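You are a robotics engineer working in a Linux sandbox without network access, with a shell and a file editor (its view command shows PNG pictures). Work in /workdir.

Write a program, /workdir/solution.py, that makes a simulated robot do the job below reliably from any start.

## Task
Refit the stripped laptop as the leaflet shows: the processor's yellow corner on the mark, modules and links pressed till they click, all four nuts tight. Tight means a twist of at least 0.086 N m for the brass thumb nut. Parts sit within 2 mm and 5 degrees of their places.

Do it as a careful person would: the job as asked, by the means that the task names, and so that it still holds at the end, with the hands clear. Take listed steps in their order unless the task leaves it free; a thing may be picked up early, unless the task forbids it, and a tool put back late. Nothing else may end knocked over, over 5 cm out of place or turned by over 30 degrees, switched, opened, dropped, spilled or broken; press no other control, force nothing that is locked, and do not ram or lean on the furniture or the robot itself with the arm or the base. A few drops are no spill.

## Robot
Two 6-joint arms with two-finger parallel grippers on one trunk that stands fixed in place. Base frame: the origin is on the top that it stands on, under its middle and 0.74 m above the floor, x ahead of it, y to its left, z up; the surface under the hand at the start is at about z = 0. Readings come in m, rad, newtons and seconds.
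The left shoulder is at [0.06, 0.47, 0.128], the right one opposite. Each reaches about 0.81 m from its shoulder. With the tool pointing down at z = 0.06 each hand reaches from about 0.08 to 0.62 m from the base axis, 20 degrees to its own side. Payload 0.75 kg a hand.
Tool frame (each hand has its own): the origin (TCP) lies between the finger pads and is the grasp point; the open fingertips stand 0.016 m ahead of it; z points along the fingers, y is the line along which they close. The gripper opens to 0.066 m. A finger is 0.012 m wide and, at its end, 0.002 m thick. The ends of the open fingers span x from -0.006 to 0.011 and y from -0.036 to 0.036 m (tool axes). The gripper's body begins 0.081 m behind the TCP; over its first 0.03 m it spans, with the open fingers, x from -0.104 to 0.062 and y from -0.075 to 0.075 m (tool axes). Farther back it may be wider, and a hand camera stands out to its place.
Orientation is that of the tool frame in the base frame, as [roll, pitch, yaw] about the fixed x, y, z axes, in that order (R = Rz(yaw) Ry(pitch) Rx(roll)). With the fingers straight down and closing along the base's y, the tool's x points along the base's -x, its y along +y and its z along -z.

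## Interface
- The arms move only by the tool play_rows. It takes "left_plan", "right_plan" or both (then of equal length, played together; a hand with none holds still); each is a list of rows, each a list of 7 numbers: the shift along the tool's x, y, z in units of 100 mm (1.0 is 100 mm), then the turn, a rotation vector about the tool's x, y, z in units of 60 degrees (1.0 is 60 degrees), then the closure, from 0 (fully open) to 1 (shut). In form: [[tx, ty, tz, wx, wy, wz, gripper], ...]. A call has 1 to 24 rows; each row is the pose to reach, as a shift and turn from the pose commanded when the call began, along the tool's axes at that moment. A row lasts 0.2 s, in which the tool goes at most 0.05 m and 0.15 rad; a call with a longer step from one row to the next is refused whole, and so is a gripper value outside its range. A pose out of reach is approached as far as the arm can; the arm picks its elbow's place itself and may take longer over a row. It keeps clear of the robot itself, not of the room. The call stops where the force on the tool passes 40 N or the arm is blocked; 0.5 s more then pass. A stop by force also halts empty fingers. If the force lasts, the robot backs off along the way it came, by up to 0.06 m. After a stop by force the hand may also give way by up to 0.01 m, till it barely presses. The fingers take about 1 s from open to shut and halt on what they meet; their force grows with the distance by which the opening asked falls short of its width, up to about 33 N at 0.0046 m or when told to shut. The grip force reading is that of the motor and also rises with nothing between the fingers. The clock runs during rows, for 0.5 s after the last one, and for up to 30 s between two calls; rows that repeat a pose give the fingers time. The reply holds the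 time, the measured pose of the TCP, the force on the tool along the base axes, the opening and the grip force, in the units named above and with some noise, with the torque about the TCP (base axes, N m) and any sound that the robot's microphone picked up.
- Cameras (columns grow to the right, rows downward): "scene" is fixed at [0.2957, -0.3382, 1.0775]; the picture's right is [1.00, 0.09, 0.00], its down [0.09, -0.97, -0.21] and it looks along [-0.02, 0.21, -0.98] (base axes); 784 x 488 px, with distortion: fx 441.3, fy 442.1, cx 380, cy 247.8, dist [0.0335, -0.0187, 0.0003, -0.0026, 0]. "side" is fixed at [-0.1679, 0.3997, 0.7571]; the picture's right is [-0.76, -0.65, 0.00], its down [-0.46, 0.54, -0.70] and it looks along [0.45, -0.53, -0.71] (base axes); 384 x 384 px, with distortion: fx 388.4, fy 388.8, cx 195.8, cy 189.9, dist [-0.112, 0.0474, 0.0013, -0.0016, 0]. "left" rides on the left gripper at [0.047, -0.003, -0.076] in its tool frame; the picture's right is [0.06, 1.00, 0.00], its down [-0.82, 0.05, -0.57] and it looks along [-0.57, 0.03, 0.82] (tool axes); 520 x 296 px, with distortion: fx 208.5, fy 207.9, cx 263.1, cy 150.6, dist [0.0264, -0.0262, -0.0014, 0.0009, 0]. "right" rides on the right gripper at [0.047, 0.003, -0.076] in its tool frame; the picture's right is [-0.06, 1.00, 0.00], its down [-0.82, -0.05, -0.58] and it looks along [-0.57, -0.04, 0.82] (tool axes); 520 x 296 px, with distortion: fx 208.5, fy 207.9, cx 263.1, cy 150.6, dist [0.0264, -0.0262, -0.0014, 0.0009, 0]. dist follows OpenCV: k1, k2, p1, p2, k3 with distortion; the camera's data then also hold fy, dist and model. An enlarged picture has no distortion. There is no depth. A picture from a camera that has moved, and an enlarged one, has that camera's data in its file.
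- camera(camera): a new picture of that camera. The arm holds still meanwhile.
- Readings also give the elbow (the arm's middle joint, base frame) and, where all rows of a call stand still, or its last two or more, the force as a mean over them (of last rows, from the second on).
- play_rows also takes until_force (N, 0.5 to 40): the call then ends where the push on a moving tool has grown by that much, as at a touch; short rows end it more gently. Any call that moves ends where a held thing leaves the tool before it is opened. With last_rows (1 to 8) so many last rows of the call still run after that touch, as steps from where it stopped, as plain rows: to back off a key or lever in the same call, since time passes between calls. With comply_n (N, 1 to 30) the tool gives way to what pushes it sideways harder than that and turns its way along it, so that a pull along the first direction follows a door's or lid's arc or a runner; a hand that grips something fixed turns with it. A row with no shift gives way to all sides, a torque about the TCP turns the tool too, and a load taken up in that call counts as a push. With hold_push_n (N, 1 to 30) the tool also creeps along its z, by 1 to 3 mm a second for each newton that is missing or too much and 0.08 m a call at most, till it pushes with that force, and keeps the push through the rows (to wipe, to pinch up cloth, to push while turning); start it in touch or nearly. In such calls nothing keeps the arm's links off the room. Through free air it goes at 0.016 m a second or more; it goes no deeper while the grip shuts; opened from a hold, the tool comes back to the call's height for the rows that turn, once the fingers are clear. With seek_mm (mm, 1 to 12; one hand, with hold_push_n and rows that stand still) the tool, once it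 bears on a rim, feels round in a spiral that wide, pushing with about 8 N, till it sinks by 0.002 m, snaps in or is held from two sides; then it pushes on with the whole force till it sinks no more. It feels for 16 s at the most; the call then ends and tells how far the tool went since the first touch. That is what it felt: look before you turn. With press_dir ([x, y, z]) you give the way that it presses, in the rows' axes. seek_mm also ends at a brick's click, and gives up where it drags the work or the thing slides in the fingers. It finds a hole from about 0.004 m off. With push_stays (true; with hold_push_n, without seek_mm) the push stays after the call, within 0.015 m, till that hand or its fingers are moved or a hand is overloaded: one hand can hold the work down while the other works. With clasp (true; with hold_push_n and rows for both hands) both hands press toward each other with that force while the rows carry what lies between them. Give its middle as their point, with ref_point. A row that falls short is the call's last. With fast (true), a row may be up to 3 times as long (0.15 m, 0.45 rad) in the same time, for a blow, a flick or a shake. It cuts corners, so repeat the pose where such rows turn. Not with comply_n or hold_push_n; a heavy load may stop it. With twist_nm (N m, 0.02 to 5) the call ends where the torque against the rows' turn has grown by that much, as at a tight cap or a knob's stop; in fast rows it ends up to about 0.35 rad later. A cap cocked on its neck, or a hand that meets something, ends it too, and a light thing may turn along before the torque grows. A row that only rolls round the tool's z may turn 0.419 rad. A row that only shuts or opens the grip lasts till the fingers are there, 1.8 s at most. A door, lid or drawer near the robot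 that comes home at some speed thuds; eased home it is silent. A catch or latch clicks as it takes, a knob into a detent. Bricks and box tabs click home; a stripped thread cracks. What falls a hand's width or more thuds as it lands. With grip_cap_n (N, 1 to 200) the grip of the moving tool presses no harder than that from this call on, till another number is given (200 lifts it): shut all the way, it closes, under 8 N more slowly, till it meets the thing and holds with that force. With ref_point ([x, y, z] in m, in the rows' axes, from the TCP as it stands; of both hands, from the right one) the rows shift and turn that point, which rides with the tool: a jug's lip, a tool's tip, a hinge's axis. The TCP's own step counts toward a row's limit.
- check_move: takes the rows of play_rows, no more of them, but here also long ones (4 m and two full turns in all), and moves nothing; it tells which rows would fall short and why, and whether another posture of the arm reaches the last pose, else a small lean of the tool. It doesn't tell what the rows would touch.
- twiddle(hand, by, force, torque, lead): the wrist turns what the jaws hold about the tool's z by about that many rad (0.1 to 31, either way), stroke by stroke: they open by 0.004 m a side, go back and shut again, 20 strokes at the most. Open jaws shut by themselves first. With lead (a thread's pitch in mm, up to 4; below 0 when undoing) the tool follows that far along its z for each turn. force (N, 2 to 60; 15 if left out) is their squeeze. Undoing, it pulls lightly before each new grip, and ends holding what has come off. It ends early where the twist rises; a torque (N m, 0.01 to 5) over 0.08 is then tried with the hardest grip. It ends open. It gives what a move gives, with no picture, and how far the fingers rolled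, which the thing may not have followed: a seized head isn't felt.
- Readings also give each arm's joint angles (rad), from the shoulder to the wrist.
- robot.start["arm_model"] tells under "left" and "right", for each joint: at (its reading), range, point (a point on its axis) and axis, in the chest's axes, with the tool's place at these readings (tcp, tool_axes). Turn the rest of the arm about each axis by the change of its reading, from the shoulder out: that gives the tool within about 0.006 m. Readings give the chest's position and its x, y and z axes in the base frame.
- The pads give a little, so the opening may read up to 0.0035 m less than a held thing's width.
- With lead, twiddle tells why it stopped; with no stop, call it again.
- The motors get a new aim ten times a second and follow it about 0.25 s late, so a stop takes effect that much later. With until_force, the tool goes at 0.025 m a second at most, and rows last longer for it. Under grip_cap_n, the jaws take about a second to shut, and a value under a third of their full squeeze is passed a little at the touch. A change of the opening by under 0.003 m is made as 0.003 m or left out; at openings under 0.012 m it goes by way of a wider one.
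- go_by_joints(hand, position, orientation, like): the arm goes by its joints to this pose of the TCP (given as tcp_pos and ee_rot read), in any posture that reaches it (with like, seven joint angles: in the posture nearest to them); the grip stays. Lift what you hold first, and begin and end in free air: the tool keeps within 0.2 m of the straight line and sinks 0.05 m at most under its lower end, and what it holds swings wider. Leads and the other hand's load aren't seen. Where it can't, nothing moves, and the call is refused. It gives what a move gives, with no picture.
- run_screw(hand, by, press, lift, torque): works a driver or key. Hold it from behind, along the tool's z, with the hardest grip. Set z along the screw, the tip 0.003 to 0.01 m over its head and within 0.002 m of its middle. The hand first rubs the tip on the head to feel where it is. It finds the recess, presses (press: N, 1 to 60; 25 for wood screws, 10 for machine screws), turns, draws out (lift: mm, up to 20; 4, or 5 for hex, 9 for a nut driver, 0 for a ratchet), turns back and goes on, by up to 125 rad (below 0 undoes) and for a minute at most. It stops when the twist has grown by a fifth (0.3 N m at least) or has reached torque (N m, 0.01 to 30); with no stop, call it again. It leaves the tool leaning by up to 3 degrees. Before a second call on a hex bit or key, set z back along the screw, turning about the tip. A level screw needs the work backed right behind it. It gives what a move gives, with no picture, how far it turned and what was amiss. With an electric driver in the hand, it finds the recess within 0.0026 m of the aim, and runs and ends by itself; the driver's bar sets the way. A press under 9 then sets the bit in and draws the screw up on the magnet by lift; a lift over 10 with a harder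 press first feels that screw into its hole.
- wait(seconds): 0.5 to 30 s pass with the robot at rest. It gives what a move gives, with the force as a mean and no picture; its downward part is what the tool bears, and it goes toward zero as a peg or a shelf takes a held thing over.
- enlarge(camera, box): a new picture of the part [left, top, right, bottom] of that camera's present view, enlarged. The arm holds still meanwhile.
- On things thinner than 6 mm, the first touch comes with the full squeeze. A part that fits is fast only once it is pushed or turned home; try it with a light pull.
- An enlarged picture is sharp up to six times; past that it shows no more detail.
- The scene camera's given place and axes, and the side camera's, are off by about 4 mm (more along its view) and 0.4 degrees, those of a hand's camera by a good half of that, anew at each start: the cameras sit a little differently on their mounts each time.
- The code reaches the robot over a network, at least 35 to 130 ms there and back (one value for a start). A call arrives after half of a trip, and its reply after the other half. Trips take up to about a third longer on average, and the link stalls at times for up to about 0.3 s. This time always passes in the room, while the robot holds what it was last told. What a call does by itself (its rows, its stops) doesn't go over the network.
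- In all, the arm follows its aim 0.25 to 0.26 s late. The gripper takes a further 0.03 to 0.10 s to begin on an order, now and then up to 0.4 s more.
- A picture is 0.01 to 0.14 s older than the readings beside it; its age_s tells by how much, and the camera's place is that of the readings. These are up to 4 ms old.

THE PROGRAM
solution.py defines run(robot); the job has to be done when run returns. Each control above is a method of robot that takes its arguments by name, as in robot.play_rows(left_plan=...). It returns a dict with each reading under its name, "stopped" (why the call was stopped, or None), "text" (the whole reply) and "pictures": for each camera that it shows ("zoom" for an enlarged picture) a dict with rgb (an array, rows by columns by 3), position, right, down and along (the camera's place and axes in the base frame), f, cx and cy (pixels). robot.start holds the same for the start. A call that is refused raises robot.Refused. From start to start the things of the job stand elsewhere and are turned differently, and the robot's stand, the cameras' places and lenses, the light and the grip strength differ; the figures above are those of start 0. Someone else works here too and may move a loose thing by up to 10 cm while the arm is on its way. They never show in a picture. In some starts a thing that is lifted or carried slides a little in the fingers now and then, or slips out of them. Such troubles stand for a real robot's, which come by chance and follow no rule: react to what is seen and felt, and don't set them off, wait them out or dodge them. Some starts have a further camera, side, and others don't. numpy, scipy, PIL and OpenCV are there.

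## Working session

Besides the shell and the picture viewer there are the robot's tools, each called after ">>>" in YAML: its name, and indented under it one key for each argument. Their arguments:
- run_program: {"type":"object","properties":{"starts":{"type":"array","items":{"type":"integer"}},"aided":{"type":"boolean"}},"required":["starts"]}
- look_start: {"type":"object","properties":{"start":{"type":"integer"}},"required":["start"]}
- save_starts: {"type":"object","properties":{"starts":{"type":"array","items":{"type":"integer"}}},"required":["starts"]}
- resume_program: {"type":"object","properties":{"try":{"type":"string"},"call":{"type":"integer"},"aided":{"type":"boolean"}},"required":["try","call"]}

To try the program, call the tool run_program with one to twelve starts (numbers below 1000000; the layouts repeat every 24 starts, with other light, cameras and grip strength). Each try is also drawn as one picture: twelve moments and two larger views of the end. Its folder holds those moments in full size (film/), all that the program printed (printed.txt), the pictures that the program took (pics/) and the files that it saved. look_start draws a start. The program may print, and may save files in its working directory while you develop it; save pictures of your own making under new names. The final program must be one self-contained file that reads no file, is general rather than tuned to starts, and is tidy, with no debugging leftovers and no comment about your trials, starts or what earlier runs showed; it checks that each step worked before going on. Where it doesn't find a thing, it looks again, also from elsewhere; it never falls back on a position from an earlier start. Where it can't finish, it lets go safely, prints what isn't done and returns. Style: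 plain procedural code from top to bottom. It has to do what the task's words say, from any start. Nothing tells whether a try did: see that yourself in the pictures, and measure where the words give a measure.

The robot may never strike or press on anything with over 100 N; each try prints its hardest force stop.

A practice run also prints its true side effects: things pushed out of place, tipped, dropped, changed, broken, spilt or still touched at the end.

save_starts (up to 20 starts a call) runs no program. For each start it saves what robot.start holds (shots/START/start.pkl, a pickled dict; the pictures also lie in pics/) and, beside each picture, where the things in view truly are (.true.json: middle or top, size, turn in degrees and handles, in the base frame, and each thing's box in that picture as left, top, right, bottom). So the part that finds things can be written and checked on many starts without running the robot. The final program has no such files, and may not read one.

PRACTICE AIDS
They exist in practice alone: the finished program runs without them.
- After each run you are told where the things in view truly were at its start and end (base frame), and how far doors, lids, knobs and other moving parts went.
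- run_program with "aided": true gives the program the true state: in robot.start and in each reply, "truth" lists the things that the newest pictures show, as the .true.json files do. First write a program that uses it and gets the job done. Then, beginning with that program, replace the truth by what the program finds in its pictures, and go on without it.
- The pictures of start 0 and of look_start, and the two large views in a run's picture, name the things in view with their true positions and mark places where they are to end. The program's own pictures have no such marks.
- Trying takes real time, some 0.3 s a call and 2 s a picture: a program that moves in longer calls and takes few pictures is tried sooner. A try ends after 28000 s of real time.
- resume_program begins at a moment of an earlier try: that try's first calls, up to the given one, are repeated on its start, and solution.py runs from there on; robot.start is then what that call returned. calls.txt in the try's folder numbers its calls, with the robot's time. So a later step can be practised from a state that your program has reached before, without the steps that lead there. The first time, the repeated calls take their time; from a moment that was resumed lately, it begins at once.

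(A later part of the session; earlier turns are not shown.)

```bash
cd /workdir && cat src/g_job.py
```

```text
# ------------------------------------------------------------------ taking and putting

def close_look(cell, arm, thing, margin):
    return look(cell, arm, corners(thing["kind"]["model"], thing["pose"], margin))


def spot(cell, thing, way):
    """Go over the thing and see just how it lies. Returns whether it is there."""
    arm = way["arm"]
    travel(cell, arm, raised(thing["pose"] @ way["hold"] @ pose([0, 0, -0.03]), 0.025))
    set_opening(cell, arm, WIDEST)
    view = close_look(cell, arm, thing, 0.025)
    found = [(kind, *each) for kind in cell["kinds"].values() if kind["name"] == thing["kind"]["name"]
             for each in [recognise([view], kind, thing["pose"], 0.012), *sightings(view, kind, thing["pose"][:3, 3], 0.02, 1)]]
    kind, place, score = max(found, key=lambda each: each[2])
    if score > LIKELY:
        thing.update(kind=kind, pose=place)
    return score > LIKELY


def grip(cell, arm, tool, width):
    """Come down to tool and shut the fingers. Returns whether they have met a thing of this width; else they open again."""
    opening = WIDEST * (1 - arm["closure"])
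    if steer(cell, arm, raised(tool, 2.5 * MM), 1.5 * MM):
        lower(cell, arm, tool, 0)
    if norm(miss(arm, tool)[:2]) > 3 * MM or miss(arm, tool)[2] > 1.5 * MM:
        return False
    set_opening(cell, arm, 0)
    if -4 * MM < arm["opening"] - width < 0.27 * width:
        return True
    set_opening(cell, arm, opening)
    return False


def take(cell, thing, way):
    """Grip the thing and lift it. Returns whether the hand holds it."""
    arm = way["arm"]
    travel(cell, arm, raised(thing["pose"] @ way["hold"], 0.022))
    view = close_look(cell, arm, thing, 0.008)
    place, score = match([view], thing["kind"]["model"], thing["pose"], [0.002] * 3 + [0.01, 0.01, 0.03], 0.004)
    if score < 0.25:
        return False
    thing["pose"] = place
    set_opening(cell, arm, way["opening"])
    if grip(cell, arm, place @ way["hold"], way["width"]):
        arm.update(held=thing, hold=inverse(place) @ true_tool(arm), width=arm["opening"] + 1.2 * MM, origin=place)
        arm["hold"] = arm["hold"] @ pose([0, inverse(arm["hold"])[1, 3] - inverse(way["hold"])[1, 3], 0])
        cell["rests"].append((thing["kind"]["sole"], place))
        forget(cell, thing)
    move(cell, arm, raised(true_tool(arm), 0.03), pace=0.008)
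    if arm["force"][2] < -10:
        put_back(cell, arm)
    return holding(arm)


def holding(arm):
    """Whether the fingers still have their thing between them."""
    if arm["held"] and arm["opening"] < 0.5 * arm["width"]:
        arm["held"] = None
    return arm["held"] is not None


def check_hold(cell, arm):
    """See how the thing sits in the fingers, and where the hand is over the laptop. Returns whether the laptop was seen."""
    thing = arm["held"]
    model = thing["kind"]["model"]
    view = look(cell, arm)
    seen = learn(arm, view, cell["bench"], cell["laptop"], [(model, true_tool(arm, view["q"]) @ inverse(arm["hold"]))])
    thing["pose"] = true_tool(arm) @ inverse(arm["hold"])
    view = close_look(cell, arm, thing, 0.008)
    tool = true_tool(arm, view["q"])
    guess = tool @ inverse(arm["hold"])
    place, score = match([view], model, guess, [1 * MM, 1 * MM, 0.4 * MM, 0.02, 0.02, 0.02], 0.003)
    if score < 0.5:
        slid = match([view], model, guess, [0.005] * 3 + [0.15] * 3, 0.01)
        place, score = slid if slid[1] > score + 0.1 else (place, score)
    if score > 0.25:
        arm["hold"] = inverse(place) @ tool
    return seen


def land(cell, arm, tool, entry):
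    """Come down from over tool till something bears the hand, past pins or guides that begin at the height entry."""
    steer(cell, arm, raised(tool, entry + 3 * MM), 1.1 * MM)
    lower(cell, arm, tool, 0.012)


def put(cell, arm, goal, entry=0.0, slack=0.006, attempts=range(8)):
    """Set the held thing down at goal, in later attempts a little to one side or another.

    Returns whether it came down to within slack; the hand still grips it."""
    for attempt in attempts:
        travel(cell, arm, raised(goal @ arm["hold"], entry + 0.016))
        if not holding(arm):
            return False
        if not check_hold(cell, arm) or attempt % 3 == 2:
            travel(cell, arm, raised(goal @ arm["hold"], 0.07))
            if not check_hold(cell, arm):
                continue
            travel(cell, arm, raised(goal @ arm["hold"], entry + 0.016))
        aside = about(2, 2.4 * attempt)[:3, 0] * 0.8 * MM * (attempt > 1)
        land(cell, arm, pose(aside) @ goal @ arm["hold"], entry)
        off = miss(arm, goal @ arm["hold"])
        if not holding(arm) or (off[2] < slack and norm(off[:2]) < 2.9 * MM):
            return holding(arm)
    return False


def let_go(cell, arm):
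    """Open the fingers where they are, as far as there is room, and rise. Returns the thing."""
    thing, arm["held"] = arm["held"], None
    thing["pose"] = true_tool(arm) @ inverse(arm["hold"])
    relax(cell, arm)
    set_opening(cell, arm, roomiest(cell, relief(cell), true_tool(arm), arm["width"], (12, 8, 5))[0])
    move(cell, arm, raised(true_tool(arm), 0.03), pace=0.008)
    return thing


def put_back(cell, arm):
    """Leave what the hand still holds where it was taken from."""
    if holding(arm):
        travel(cell, arm, raised(arm["origin"] @ arm["hold"], 0.016))
        land(cell, arm, arm["origin"] @ arm["hold"], 0)
    if holding(arm):
        cell["loose"].append(let_go(cell, arm))


def inspect(cell, arm, thing, seat):
    """Measure how a thing that was just let go lies: how far beside and above its seat, how much turned and tilted."""
    model = thing["kind"]["model"]
    set_opening(cell, arm, WIDEST)
    learn(arm, look(cell, arm), cell["bench"], cell["laptop"], [(model, thing["pose"])])
    view = close_look(cell, arm, thing, 0.01)
    found = [match([view], model, guess, [0.003] * 3 + [0.04] * 3, 0.004) for guess in (seat, thing["pose"])]
    thing["pose"], score = max(found, key=by_score)
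    off = gap(seat, thing["pose"])
    return np.array([norm(off[:2]), off[2], abs(off[5]), norm(off[3:5])]) if score > LIKELY else np.full(4, np.inf)


# ------------------------------------------------------------------ pressing and screwing

SEATED, IN_SOCKET = (1.7 * MM, 2.6 * MM, 3.5 * DEG, 3.5 * DEG), (1.0 * MM, 4 * MM, 3 * DEG, 7 * DEG)
STROKE, PITCH, NUT_GRIP = 2.75, 0.7 * MM, 35.3 * MM
# The wrist reads about 0.035 N m of its own friction beside the nut's twist, which grows by TWIST_RATE a radian.
TWIST_RATE, TIGHT = 0.2, 0.145


def press(cell, arm, thing, seat):
    """Press on the middle of a module or link with the shut fingertips till it clicks. Returns the arm that did it."""
    top = (0, 0, thing["kind"]["model"]["high"][2] / MM, 0, False, 0)
    ways = [(each, seat @ hold_for(top, flip, lean), 3 * lean ** 2 + 0.4 * (each is not arm))
            for each in cell["arms"] for flip in np.arange(4) * np.pi / 2 for lean in LEANS]
    arm, tool, _ = min(ways, key=lambda way: way[2] + strain(cell, *way[:2]) + 0.1 * norm(gap(true_tool(way[0]), way[1])))
    set_opening(cell, arm, 0)
    for slack in (1.3, 1.3, 1.6, 2, 2.5):
        travel(cell, arm, raised(tool, 0.018))
        learn(arm, look(cell, arm), cell["bench"], cell["laptop"], [(thing["kind"]["model"], thing["pose"])])
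        land(cell, arm, tool, 1 * MM)
        if norm(miss(arm, tool)[:2]) < slack * MM:
            break
    for _ in range(9):
        if "snap" in cell["heard"] or arm["force"][2] > 29 or push(cell, arm, 4):
            break
    relax(cell, arm)
    move(cell, arm, raised(tool, 0.025), pace=0.008)
    return arm


def seat_part(cell, arm, seat):
    """Lay the held part on its seat, and press it home if it is one that clicks. Returns whether it is there to stay."""
    thing, kind = arm["held"], arm["held"]["kind"]
    cell["heard"] = []
    put(cell, arm, seat, kind["entry"], (3.2 if kind["clicks"] else 2.2) * MM)
    if not holding(arm):
        return False
    off = inspect(cell, arm, let_go(cell, arm), seat)
    for _ in range(2):
        if kind["clicks"] and "snap" not in cell["heard"] and all(off < IN_SOCKET):
            arm = press(cell, arm, thing, seat)
            off = inspect(cell, arm, thing, seat)
    done = "snap" in cell["heard"] if kind["clicks"] else all(off < SEATED)
    settle(cell, thing, seat, done, None if all(off < SEATED) else "true in its socket")
    return done


def settle(cell, thing, seat, fitted, doubt):
    """Count a thing among the fitted ones, noting what about it is in doubt, or among the loose ones again."""
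    if not fitted:
        cell["loose"].append(thing)
        return
    u, v, height = gap(cell["laptop"], seat)[:3] / MM
    cell["prisms"] += [(outline + [u, v], foot + height, top + height, colour) for outline, foot, top, colour in thing["kind"]["prisms"]]
    cell["bench"] = laptop_shape(cell["prisms"])
    cell["fitted"].append(thing)
    cell["doubts"] += [f"a {thing['kind']['name']} may not be {doubt}"] if doubt else []


def screwed(seat, turn):
    """The motion of a nut that is turned down by this angle on the stud at seat."""
    return pose(seat[:3, 3] - [0, 0, PITCH * turn / (2 * np.pi)], [0, 0, -turn]) @ pose(-seat[:3, 3])


def wound_to(arm, seat, tool, wrist):
    """The tool's pose, turned about the stud so that the last joint has this angle."""
    return pose(seat[:3, 3], [0, 0, readings_for(arm, tool)[5] - wrist]) @ pose(-seat[:3, 3]) @ tool


def stroke(cell, arm, seat, angle, **options):
    """Turn the held nut down its stud by this angle. Returns why that was stopped, or None."""
    start, turns = true_tool(arm), np.linspace(0, angle, int(abs(angle) / 0.135) + 2)[1:]
    return play(cell, arm, [readings_for(arm, screwed(seat, turn) @ start) + arm["lead"] for turn in turns], **options)


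def withstands_pull(cell, arm):
    """Whether a light pull leaves the hand where it is; else it has risen by some millimetres."""
    start = true_tool(arm)
    for _ in range(16):
        if miss(arm, start)[2] > 4 * MM or push(cell, arm, -2.5):
            break
        if arm["force"][2] < -6.5:
            return not relax(cell, arm)
    return False


def thread_on(cell, arm, seat):
    """Set the held nut on its stud and give it a first turn. Returns whether the thread has taken.

    A nut that slides all the way down the stud is upside down."""
    for attempt in range(9):
        goal = wound_to(arm, seat, seat @ arm["hold"], -STROKE) @ inverse(arm["hold"])
        if put(cell, arm, goal, attempts=[attempt]) and miss(arm, goal @ arm["hold"])[2] > -6 * MM:
            stroke(cell, arm, seat, STROKE - arm["q"][5])
        if holding(arm) and miss(arm, goal @ arm["hold"])[2] < -6 * MM:
            arm["held"]["upside down"] = True
            relax(cell, arm)
            move(cell, arm, raised(true_tool(arm), 0.02), pace=0.004)
            return False
        if not holding(arm) or withstands_pull(cell, arm):
            return holding(arm)
    return False


def grip_anew(cell, arm, seat, wrist):
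    """Let go of the nut, wind the wrist back over it and take it by its upper part. Returns whether it is held."""
    tool = wound_to(arm, seat, pose([*seat[:2, 3], NUT_GRIP]) @ hold_for((0, 0, 0, 0, False, 0), 0, 0), wrist)
    relax(cell, arm)
    set_opening(cell, arm, arm["width"] + 8.5 * MM)
    for attempt in range(5):
        move(cell, arm, raised(true_tool(arm), 0.015), raised(tool, 0.016))
        if attempt:
            learn(arm, look(cell, arm), cell["bench"], cell["laptop"])
        if grip(cell, arm, tool, arm["width"]):
            return True
    return False


def wring(cell, arm, seat):
    """Ease a nut back and turn it on again in small steps, as much farther as its twist falls short.

    Returns whether it was tight both on the way and at the end, which a mere snag is not, and the highest twist."""
    step, twists, running = 0.045, [0.0], 0.0
    stroke(cell, arm, seat, -9 * step)
    for count in range(1, 29):
        if arm["q"][5] > STROKE + 0.2 or stroke(cell, arm, seat, step):
            break
        twists.append(arm["twist"])
        running = np.mean(twists[:7][-5:]) + 5 * step * TWIST_RATE
        if count > 9 + max(TIGHT + 0.035 - running, 0) / (step * TWIST_RATE) and np.mean(twists[-3:]) > TIGHT:
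            return running > TIGHT, max(twists)
    return False, max(twists)


def tighten(cell, arm, seat):
    """Turn the nut down, stroke by stroke, and wring it once it meets its seat. Returns whether it is tight."""
    met = False
    for _ in range(22):
        if not (met and -2.55 < arm["q"][5] < 1.5) and not grip_anew(cell, arm, seat, -1.0 if met else -STROKE):
            return False
        if met:
            tight, highest = wring(cell, arm, seat)
            if tight:
                return True
            met = highest > 0.11
        else:
            met = stroke(cell, arm, seat, STROKE - arm["q"][5], twist_nm=0.08)
    return False


def screw_on(cell, arm, seat):
    """Screw the held nut down on its stud. Returns whether it has gone on."""
    thing = arm["held"]
    if not thread_on(cell, arm, seat):
        put_back(cell, arm)
        return False
    tight = tighten(cell, arm, seat)
    seat = pose([*seat[:2, 3], NUT_FOOT * MM], seat[:3, :3])
    arm.update(held=thing, hold=inverse(seat) @ true_tool(arm))
    on_stud = inspect(cell, arm, let_go(cell, arm), seat)[0] < 3 * MM or tight
    settle(cell, thing, seat, on_stud, None if tight else "tight")
    return on_stud


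# ------------------------------------------------------------------ the job

ORDER = [("blue speaker", 0), ("red speaker", 0), ("fan", 0), ("fan", 1), ("port board", 0), ("processor", 0),
         ("heat sink", 0), ("nut", 0), ("nut", 1), ("radio card", 0), ("drive", 0), ("drive", 1), ("memory module", 0),
         ("memory module", 1), ("battery", 0), ("nut", 2), ("nut", 3), ("red link", 0), ("yellow link", 0)]


def fetch(cell, thing, seat):
    """Take a loose thing for this seat. Returns the way in which it is held, or None."""
    way = plan(cell, thing, seat)
    way = way and spot(cell, thing, way) and plan(cell, thing, seat)
    if way and take(cell, thing, way):
        return way
    thing["misses"] = thing.get("misses", 0) + 1
    if not way or thing["misses"] > 2:
        forget(cell, thing)
        cell["mirages"].append(thing)
    return None


def fit_part(cell, name, number):
    """Bring a part of this name to its seat, by way of a new hold where one won't do. Returns whether that worked.

    One that gets lost is looked for at once, even if there are others, since it may have fallen in their way."""
    seat, things = cell["laptop"] @ pose(np.array(cell["kinds"][name]["seats"][number]) * MM), []
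    for _ in range(16):
        if len(loose_ones(cell, name, seat)) < max(len(things), 1):
            search(cell, name)
        things = loose_ones(cell, name, seat)
        way = things and fetch(cell, things[0], seat)
        if way and not way["final"]:
            put(cell, way["arm"], way["goal"])
            if holding(way["arm"]):
                thing = let_go(cell, way["arm"])
                cell["loose"].append({"kind": thing["kind"], "pose": levelled(thing["pose"]), **way.get("after", {})})
        elif way and (screw_on if name == "nut" else seat_part)(cell, way["arm"], seat):
            return True
    return False


def get_ready(cell):
    """Find the laptop and the parts, and learn the arms' errors. Returns whether that worked."""
    for outward in PARKS:
        for arm in cell["arms"]:
            park(cell, arm, outward)
        view = find_laptop(cell)
        if view:
            survey_table(cell, view)
            return all(calibrate(cell, arm) or calibrate(cell, arm) for arm in cell["arms"])
    return False


def run(robot):
    cell = {"robot": robot, "arms": [new_arm(robot.start, hand) for hand in HANDS], "kinds": all_kinds(),
            "scene": as_view(robot.start["pictures"]["scene"]), "mat": shape(mat_prisms(), 50), "prisms": laptop_prisms(),
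            "bench": laptop_shape(laptop_prisms()), "loose": [], "fitted": [], "sightings": [], "mirages": [], "rests": [],
            "leaflet": (0.0, 0.26), "heard": [], "doubts": []}
    to_do = list(ORDER)
    try:
        if get_ready(cell):
            search(cell, *dict(ORDER))
            while to_do and fit_part(cell, *to_do[0]):
                to_do.pop(0)
    except robot.Refused as refusal:
        print("The robot refused a call:", refusal)
    for arm in sorted(cell["arms"], key=lambda arm: not arm["busy"]):
        with suppress(robot.Refused):
            put_back(cell, arm)
            park(cell, arm)
    left = cell["doubts"] + [f"a {name} is not fitted" for name, _ in to_do]
    print("Not done: " + "; ".join(left) if left else "All parts are fitted.")
```

```bash
cd /workdir && cat src/c_arm.py src/f_finding.py
```

```text
# ------------------------------------------------------------------ the arms

HANDS = ("left", "right")
UPPER_ARM, FOREARM, HAND, WIDEST = (0.0595, 0, 0.3), 0.3, 0.1998, 0.066
DOWN, TIP = pose(turn=np.diag([-1.0, 1.0, -1.0])), pose([0, 0, 0.016])
STIFFNESS = np.array([43, 265, 227, 10, 37, 10.0])
# What may be amiss in an arm's readings: its six joints' zeros, its camera's mount, its stand and its fingers' seat.
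ARM_DOUBT = np.r_[0.012, 0.02, 0.02, [0.05] * 3, [3 * MM] * 3, [0.005] * 3, [6 * MM] * 2, 2 * MM, 0.002, 0.002, 0.008,
                  0.4 * MM, 0.3 * MM, 0.4 * MM]
ARM_DRIFT = np.r_[[0.0003] * 3, [0.0006] * 3, [0] * 6, 0.25 * MM, 0.25 * MM, 0.1 * MM, 0, 0, 0.0005, 0, 0, 0]
NUDGE = np.r_[[0] * 12, 7 * MM, 7 * MM, 0, 0, 0, 0.02, 0, 0, 0]
VIEW_DOUBT = np.r_[0.12 * MM, 0.12 * MM, 0.35 * MM, 0.003, 0.003, 0.001]


def about(axis, angle):
    return pose(turn=np.eye(3)[axis] * angle)


def raised(place, height):
    return pose([0, 0, height]) @ place


def tool_at(arm, q):
    elbow = pose(arm["shoulder"]) @ about(2, q[0]) @ about(1, q[1]) @ pose(UPPER_ARM) @ about(1, q[2])
    return elbow @ pose([0, 0, FOREARM], [0, 0, q[3]]) @ about(1, q[4]) @ pose([0, 0, HAND], [0, 0, q[5]])


def joints_at(arm, tool):
    """The joint angles, elbow up, for a pose of the tool; the arm is stretched toward a pose out of reach."""
    wrist = tool[:3, 3] - HAND * tool[:3, 2] - arm["shoulder"]
    upper, kink = norm(UPPER_ARM), np.arctan2(UPPER_ARM[0], UPPER_ARM[2])
    bend = np.arccos(np.clip((wrist @ wrist - upper ** 2 - FOREARM ** 2) / (2 * upper * FOREARM), -1, 1))
    waist = np.arctan2(wrist[1], wrist[0])
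    lift = np.arctan2(norm(wrist[:2]), wrist[2]) - np.arctan2(FOREARM * np.sin(bend), upper + FOREARM * np.cos(bend))
    rest = (about(2, waist) @ about(1, lift + bend))[:3, :3].T @ tool[:3, :3]
    return np.array([waist, lift - kink, bend + kink, np.arctan2(rest[1, 2], rest[0, 2]),
                     np.arccos(np.clip(rest[2, 2], -1, 1)), np.arctan2(rest[2, 1], -rest[2, 0])])


def true_tool(arm, q=None, errors=None):
    """Where the tool truly is at these readings of the joints."""
    errors = arm["errors"] if errors is None else errors
    return pose(errors[12:15], errors[15:18]) @ tool_at(arm, (arm["q"] if q is None else q) + errors[:6]) @ pose(errors[18:])


def mount(arm, errors):
    return pose(errors[6:9], errors[9:12]) @ arm["eye"]


def readings_for(arm, tool):
    """The readings of the joints at which the tool truly has this pose."""
    errors = arm["errors"]
    return joints_at(arm, inverse(pose(errors[12:15], errors[15:18])) @ tool @ pose(-errors[18:])) - errors[:6]


def read_tool(reply, hand):
    return pose(reply[hand + "_tcp_pos"], Rotation.from_euler("xyz", reply[hand + "_ee_rot"]).as_matrix())


def new_arm(start, hand):
    arm = {"hand": hand, "side": 1 if hand == "left" else -1, "closure": 0.0, "held": None, "busy": True,
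           "lead": np.zeros(6), "adrift": False,
           "shoulder": np.add(start["chest position"], start["arm_model"][hand]["point"][1]),
           "eye": inverse(read_tool(start, hand)) @ as_view(start["pictures"][hand])["pose"],
           "lens": as_view(start["pictures"][hand]), "errors": np.r_[[0] * 18, 1.4 * MM, 0, 0], "doubt": np.diag(ARM_DOUBT ** 2)}
    take_readings(arm, start)
    return arm


def take_readings(arm, reply):
    hand = arm["hand"]
    arm["q"] = joints_at(arm, read_tool(reply, hand))
    arm["opening"] = reply[hand + "_opening"]
    arm["force"] = np.array(reply.get(hand + "_mean force", reply[hand + "_force"]))
    arm["twist"] = reply[hand + "_moment"][2]


def friction_leads(arm, q):
    """By how much each joint's command leads the joint while it turns backward, and forward."""
    tool = tool_at(arm, q)
    wrist, tip = [norm(carry(tool, [0, 0, -back])[:2] - arm["shoulder"][:2]) for back in (HAND, 0)]
    sag = np.array([0, 2 - 47 * wrist, -8.5, 0, 1 - 69 * (tip - wrist), 0])
    friction = np.array([2.6, 29 * wrist, 7, 3, 4, 3])
    return 0.001 * (sag - friction), 0.001 * (sag + friction)


def leads_toward(arm, start, goal, lead):
    """The leads for going from start to goal: by their friction for the joints that turn, else as they are."""
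    backward, forward = friction_leads(arm, goal)
    return np.where(np.abs(goal - start) > 0.004, np.where(goal > start, forward, backward), lead)


def levers(arm):
    """How the fingertips shift and turn, in the base's axes, with each joint."""
    tool = true_tool(arm)
    steps = [gap(tool @ TIP, true_tool(arm, arm["q"] + step) @ TIP) for step in 1e-4 * np.eye(6)]
    return np.kron(np.eye(2), tool[:3, :3]) @ np.transpose(steps) / 1e-4


def row_between(start, goal, closure):
    return [*(gap(start, goal) / np.repeat([0.1, np.pi / 3], 3)).tolist(), closure]


def play(cell, arm, aims, **options):
    """Play rows through the given commands (joint angles). Returns why they were stopped, or None."""
    way = [arm["q"] + arm["lead"]]
    for aim in aims:
        step = gap(tool_at(arm, way[-1]), tool_at(arm, aim))
        rows = max(norm(step[:3]) / 0.048, norm(step[3:]) / 0.146)
        way += list(np.linspace(way[-1], aim, int(1.4 * rows) + 2 if rows > 1 else 2)[1:])
    for first in range(1, len(way), 24):
        chunk, commanded = way[first:first + 24], tool_at(arm, way[first - 1])
        rows = [row_between(commanded, tool_at(arm, aim), arm["closure"]) for aim in chunk]
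        reply = cell["robot"].play_rows(**{arm["hand"] + "_plan": rows}, **options)
        take_readings(arm, reply)
        cell["heard"] += [reply["heard"]] if "heard" in reply else []
        short = [key for key in reply if "out of reach" in key]
        arm["lead"] = chunk[-1] - arm["q"]
        if "left the tool" in str(reply["stopped"]):
            arm["held"] = None
        if reply["stopped"] or short:
            arm.update(lead=np.mean(friction_leads(arm, arm["q"]), axis=0), adrift=True)
            return reply["stopped"] or short[0]
    return None


def way_between(arm, start, goal):
    """Joint angles along a way on which the tool swings round the shoulder at an even radius and height."""
    ends = [tool_at(arm, q) for q in (start, goal)]
    first, last = [(end[0, 3] - arm["shoulder"][0]) + 1j * (end[1, 3] - arm["shoulder"][1]) for end in ends]
    count = int(max(norm(ends[1][:3, 3] - ends[0][:3, 3]) / 0.006, np.abs(goal - start).max() / 0.025)) + 1
    way = []
    for share in np.arange(1, count) / count:
        tool = tool_at(arm, start + share * (goal - start))
        spot = (abs(first) + share * (abs(last) - abs(first))) * np.exp(1j * (np.angle(first) + share * np.angle(last / first)))
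        tool[:3, 3] = [*(arm["shoulder"][:2] + [spot.real, spot.imag]), (1 - share) * ends[0][2, 3] + share * ends[1][2, 3]]
        way.append(joints_at(arm, tool))
    return way + [goal]


def move(cell, arm, *tools, pace=0.045):
    """Move the tool through true poses, at most pace a row, with each joint's command ahead of it by its friction."""
    way = [arm["q"]]
    for tool in tools:
        way += way_between(arm, way[-1], readings_for(arm, tool))
    lead, anchor, aims, pending = arm["lead"], arm["q"], [], None
    last = tool_at(arm, anchor + lead)
    for q in way[1:]:
        lead, anchor = leads_toward(arm, anchor, q, lead), np.where(np.abs(q - anchor) > 0.004, q, anchor)
        step = gap(last, tool_at(arm, q + lead))
        if pending is not None and (norm(step[:3]) > pace or norm(step[3:]) > 0.14):
            aims.append(pending)
            last = tool_at(arm, pending)
        pending = q + lead
    return play(cell, arm, aims + [pending])


def miss(arm, target):
    """How far the fingertips are from where target has them."""
    return (true_tool(arm) @ TIP - target @ TIP)[:3, 3]


def steer(cell, arm, target, aside):
    """Come straight down to target in even steps, learning from each how far the commands must lead.

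    Comes again from above till the fingertips end within aside of their line. Returns whether they do."""
    for attempt, slack in enumerate(aside * np.array([1, 1, 1.3, 2])):
        off = miss(arm, target)
        on_line = readings_for(arm, raised(target, off[2]))
        if norm(off[:2]) > 2.5 * MM or off[2] < 7 * MM or np.abs(on_line - arm["q"]).max() > 0.012:
            move(cell, arm, raised(target, max(off[2], 11 * MM)), pace=0.01)
        top, forces = max(miss(arm, target)[2], 0), []
        if not attempt:
            arm["bias"] = leads_toward(arm, readings_for(arm, raised(target, top)), readings_for(arm, target), arm["lead"])
        arm["unloaded"], heights = 2.0, np.linspace(top, 0, int(top / 0.003) + 2)[1:]
        for step, height in enumerate([*heights, 0, 0, 0]):
            if step >= len(heights) and miss(arm, target)[2] < 2 * MM:
                break
            if play(cell, arm, [readings_for(arm, raised(target, height)) + arm["bias"]]) or arm["force"][2] > 9:
                return False
            arm["bias"] = arm["bias"] + max(0.45, 1 / (step + 1.5)) * (arm["lead"] - arm["bias"])
            forces.append(arm["force"][2])
        arm["unloaded"] = max(np.median(forces), 1.5)
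        if norm(miss(arm, target)[:2]) < slack:
            return True
    return False


def lower(cell, arm, target, beyond):
    """Go on down from where steer has led, till something bears the hand or it is by beyond under target."""
    height = (true_tool(arm, arm["q"] + arm["lead"] - arm["bias"]) @ TIP - target @ TIP)[2, 3]
    for _ in range(14):
        way_left = miss(arm, target)[2] + beyond
        height -= min(way_left, 2.5 * MM)
        if (way_left < 0.8 * MM or arm["force"][2] > arm["unloaded"] + 3.5
                or play(cell, arm, [readings_for(arm, raised(target, height)) + arm["bias"]])):
            break


def push(cell, arm, force):
    """Push straight down by so many newtons more, on something that the hand already touches."""
    return play(cell, arm, [arm["q"] + arm["lead"] - share * force * levers(arm)[2] / STIFFNESS for share in (0.5, 1)])


def relax(cell, arm):
    """Take all push off the hand, where it is."""
    return play(cell, arm, [arm["q"] + np.mean(friction_leads(arm, arm["q"]), axis=0)] * 2)


def set_opening(cell, arm, opening):
    arm["closure"] = float(np.clip((WIDEST - opening) / WIDEST, 0, 1))
    return play(cell, arm, [arm["q"] + arm["lead"]] * 3)


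# ------------------------------------------------------------------ finding the laptop and the parts

SCENE_DOUBT = [0.02, 0.02, 0.008, 0.003, 0.003, 0.05]


def find_laptop(cell):
    """Find the laptop with the scene camera. Returns the overview, or None."""
    view, rest = enlarged(cell, "scene", cell["scene"]), pose([0.3, 0, 0], [0, 0, -np.pi / 2])
    guesses = likely_places(view, cell["bench"], rest, (0.15, 0.3), np.arange(-20, 21, 4) * DEG, 4, 110)
    found = [match([view], cell["bench"], guess, SCENE_DOUBT, 0.012) for guess, _ in guesses]
    cell["laptop"] = max(found, key=by_score, default=[rest])[0]
    whole = overview(cell)
    place, score = match([whole], cell["bench"], cell["laptop"], SCENE_DOUBT, 0.004)
    cell["laptop"] = pose([*place[:2, 3], 0], [0, 0, heading(place)])
    return whole if score > 0.25 else None


def find_leaflet(cell, view):
    """Note how far to the side the leaflet stands, if the view shows where one of its white margins ends."""
    u, up = np.meshgrid(np.arange(-350, 351.0), np.arange(20, 120.0, 2))
    sheet = carry(cell["laptop"], np.stack([u, 218 + 0.5 * up, 0.87 * up], axis=-1) * MM)
    light = sample(view["rgb"], project(view, sheet)).min(axis=2)
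    dull, bright = np.percentile(np.clip(light / (np.percentile(light, 99) + 1), 0.45, 0.75), [25, 85], axis=0)
    middles = np.arange(230, 471)
    steps = [dull[middles + side * 205] - bright[middles + side * np.arange(216, 230)[:, None]].max(axis=0) for side in (-1, 1)]
    scores = np.convolve(np.maximum(steps, 0).sum(axis=0), np.ones(5) / 5, "same")
    if scores.max() > 0.12:
        cell["leaflet"] = u[0, middles[scores.argmax()]] * MM, 0.222


def survey_table(cell, view):
    """Set the scene camera's pose right by the laptop, and look for the missing parts in its overview."""
    place, score = max((match([view], cell["bench"], cell["laptop"], SCENE_DOUBT, reach) for reach in (0.004, 0.012)), key=by_score)
    if score > 0.25:
        cell["scene"]["pose"] = view["pose"] = cell["laptop"] @ inverse(place) @ view["pose"]
    find_leaflet(cell, view)
    survey(cell, view, carry(cell["laptop"], [0, 0.015, 0.009]), (0.32, 0.53), 4)


def calibrate(cell, arm):
    """Learn the arm's errors from its fingertips and from views of the laptop in unlike postures."""
    views = []
    for u, v, turn, lean in [(150, 0, 1.5, 0), (100, -60, 1.5, 0), (40, -60, -0.75, 0.4), (150, -60, -0.75, 0.4),
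                             (150, 60, -1.5, 0.4), (150, 60, -2.3, -0.35)]:
        spot = carry(cell["laptop"], [-u * MM * arm["side"], v * MM, 0.1])
        inward = np.arctan2(*(arm["shoulder"] - spot)[1::-1])
        tool = pose(spot, [0, 0, inward + turn * arm["side"]]) @ DOWN @ about(1, lean)
        if strain(cell, arm, tool) < np.inf and not travel(cell, arm, tool):
            if not views:
                tips = dict(look(cell, arm, both_fingers(true_tool(arm), arm["opening"] + 0.02)), blind=[])
                learn(arm, tips, fingertips(arm["opening"]))
            views.append(look(cell, arm))
            learn(arm, views[-1], cell["bench"], cell["laptop"])
    if len(views) < 3:
        return False
    arm["doubt"] = np.diag(ARM_DOUBT ** 2)
    learn(arm, tips, fingertips(arm["opening"]))
    return sum(learn(arm, view, cell["bench"], cell["laptop"]) for view in views) > 2


def overlap(one, other):
    """Whether two sightings are of the same thing: the middle of one lies on the other."""
    for a, b in ((one, other), (other, one)):
        model = a["kind"]["model"]
        spot = (inverse(a["pose"]) @ b["pose"])[:2, 3]
        if (spot > 0.9 * model["low"][:2]).all() and (spot < 0.9 * model["high"][:2]).all():
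            return True
    return False


def missing(cell, *names):
    known = [thing["kind"]["name"] for thing in cell["loose"] + cell["fitted"]]
    return any(known.count(name) < len(cell["kinds"][name]["seats"]) for name in names)


def resting(cell, heights, view, place):
    """A sighting's pose, slid along the line of sight till it rests on what is known to lie there."""
    toward = view["pose"][:3, 3] - place[:3, 3]
    line = place[:3, 3] + np.outer(np.linspace(0.04, 0, 41) - place[2, 3], toward / toward[2])
    return pose(line[np.argmin(clearance(cell, heights, line) > 0.5 * MM)], place[:3, :3])


def looks_like_brass(cell, thing):
    """Whether some known thing that is coloured much like a nut lies just where one seems to be."""
    patch = thing["patch"]
    own = paint(patch, thing["kind"]["model"], thing["pose"]) >= 0
    known = [(cell["bench"], cell["laptop"])] + [(other["kind"]["model"], other["pose"]) for other in cell["loose"]]
    return any((own & (model["colours"][paint(patch, model, at)] @ [1, 0, -1] > 60)).sum() > 0.3 * own.sum() for model, at in known)


def adopt(cell, least):
    """Count the best sightings, down to the least score, among the loose things, as far as such things are missing.

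    Each try that came to nothing at its place counts against one. Only a sure one may lie on a thing of another sort."""
    rated = [(thing, score - 0.2 * sum(other["kind"]["name"] == thing["kind"]["name"] and overlap(thing, other)
                                       for other in cell["mirages"])) for thing, score in cell["sightings"]]
    for thing, score in sorted(rated, key=lambda each: (each[0]["kind"]["name"] == "nut", -each[1])):
        name = thing["kind"]["name"]
        known = [other for other in cell["loose"] + cell["fitted"]
                 if other["kind"]["name"].endswith(name.split()[-1])] + (cell["loose"] if score < SURE else [])
        if score > least and missing(cell, name) and not any(overlap(thing, other) for other in known):
            cell["loose"] += [] if name == "nut" and looks_like_brass(cell, thing) else [thing]


def survey(cell, view, around, reach, count):
    """Look at so many places within reach of a point for each missing thing, but not at the pictures on the leaflet."""
    heights = relief(dict(cell, loose=[]))
    for kind in cell["kinds"].values():
        if missing(cell, kind["name"]):
            for place, score in sightings(view, kind, around, reach, count * (3 if kind["name"] == "nut" else 1)):
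                rest = resting(cell, heights, view, place)
                if abs(rest[2, 3] - place[2, 3]) > 5 * MM:
                    found = [(place, score), recognise([view], kind, rest, 0.005)]
                    place, score = max([(at, rating - 0.2 * (at[2, 3] < rest[2, 3] - 6 * MM)) for at, rating in found], key=by_score)
                if room_behind(cell, np.linspace(place[:3, 3], view["pose"][:3, 3], 100)) > -0.005:
                    cell["sightings"].append(({"kind": kind, "pose": place, "patch": cropped(view, corners(kind["model"], place))}, score))
    adopt(cell, FAIR)


def survey_from_near(cell, spot):
    """Look for the missing things round a spot, with the hand's camera that best looks down on it."""
    point, ways = np.r_[spot[:2], 0.013], []
    for turn in np.arange(12) * np.pi / 6:
        for lean in (0, 0.3, -0.3, 0.6, -0.6):
            tool = pose(point, [0, 0, turn]) @ DOWN @ about(1, lean) @ pose([0.045, 0, -0.19])
            ways += [(tool, strain(cell, arm, tool) + 4 * (lean - 0.25) ** 2, arm) for arm in cell["arms"]]
    tool, cost, arm = min(ways, key=by_score)
    if cost < np.inf:
        travel(cell, arm, tool)
        set_opening(cell, arm, WIDEST)
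        survey(cell, look(cell, arm, point + disc(0, 0, 0.11) @ np.eye(2, 3)), point, 0.12, 2)


def search(cell, *names):
    """Look for the missing things of these names: under the hand that worked last, with the scene camera, and all over."""
    last, cell["sightings"] = true_tool(max(cell["arms"], key=lambda arm: arm["busy"]))[:3, 3], []
    if missing(cell, *names):
        survey_from_near(cell, last)
    for outward in PARKS:
        if missing(cell, *names):
            for arm in cell["arms"]:
                park(cell, arm, outward)
            survey_table(cell, overview(cell))
    spots = carry(cell["laptop"], [(0.15 * u, 0.15 * v, 0) for u in range(-3, 4) for v in (-1.5, -0.5, 0.5, 1.5)])
    for spot in sorted(spots, key=lambda spot: norm(spot - last)):
        if missing(cell, *names):
            survey_from_near(cell, spot)
    adopt(cell, LIKELY)
    if missing(cell, *names):
        cell["mirages"] = []


def loose_ones(cell, name, seat):
    """The loose things of this name: first those that lie in the laptop, where they are in the way, then the nearest."""
    def remoteness(thing):
        outside = (np.abs(gap(cell["laptop"], thing["pose"])[:2]) > cell["bench"]["high"][:2]).any()
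        return outside, norm(gap(thing["pose"], seat)[:3])

    return sorted((thing for thing in cell["loose"] if thing["kind"]["name"] == name), key=remoteness)


def forget(cell, thing):
    cell["loose"] = [other for other in cell["loose"] if other is not thing]
```

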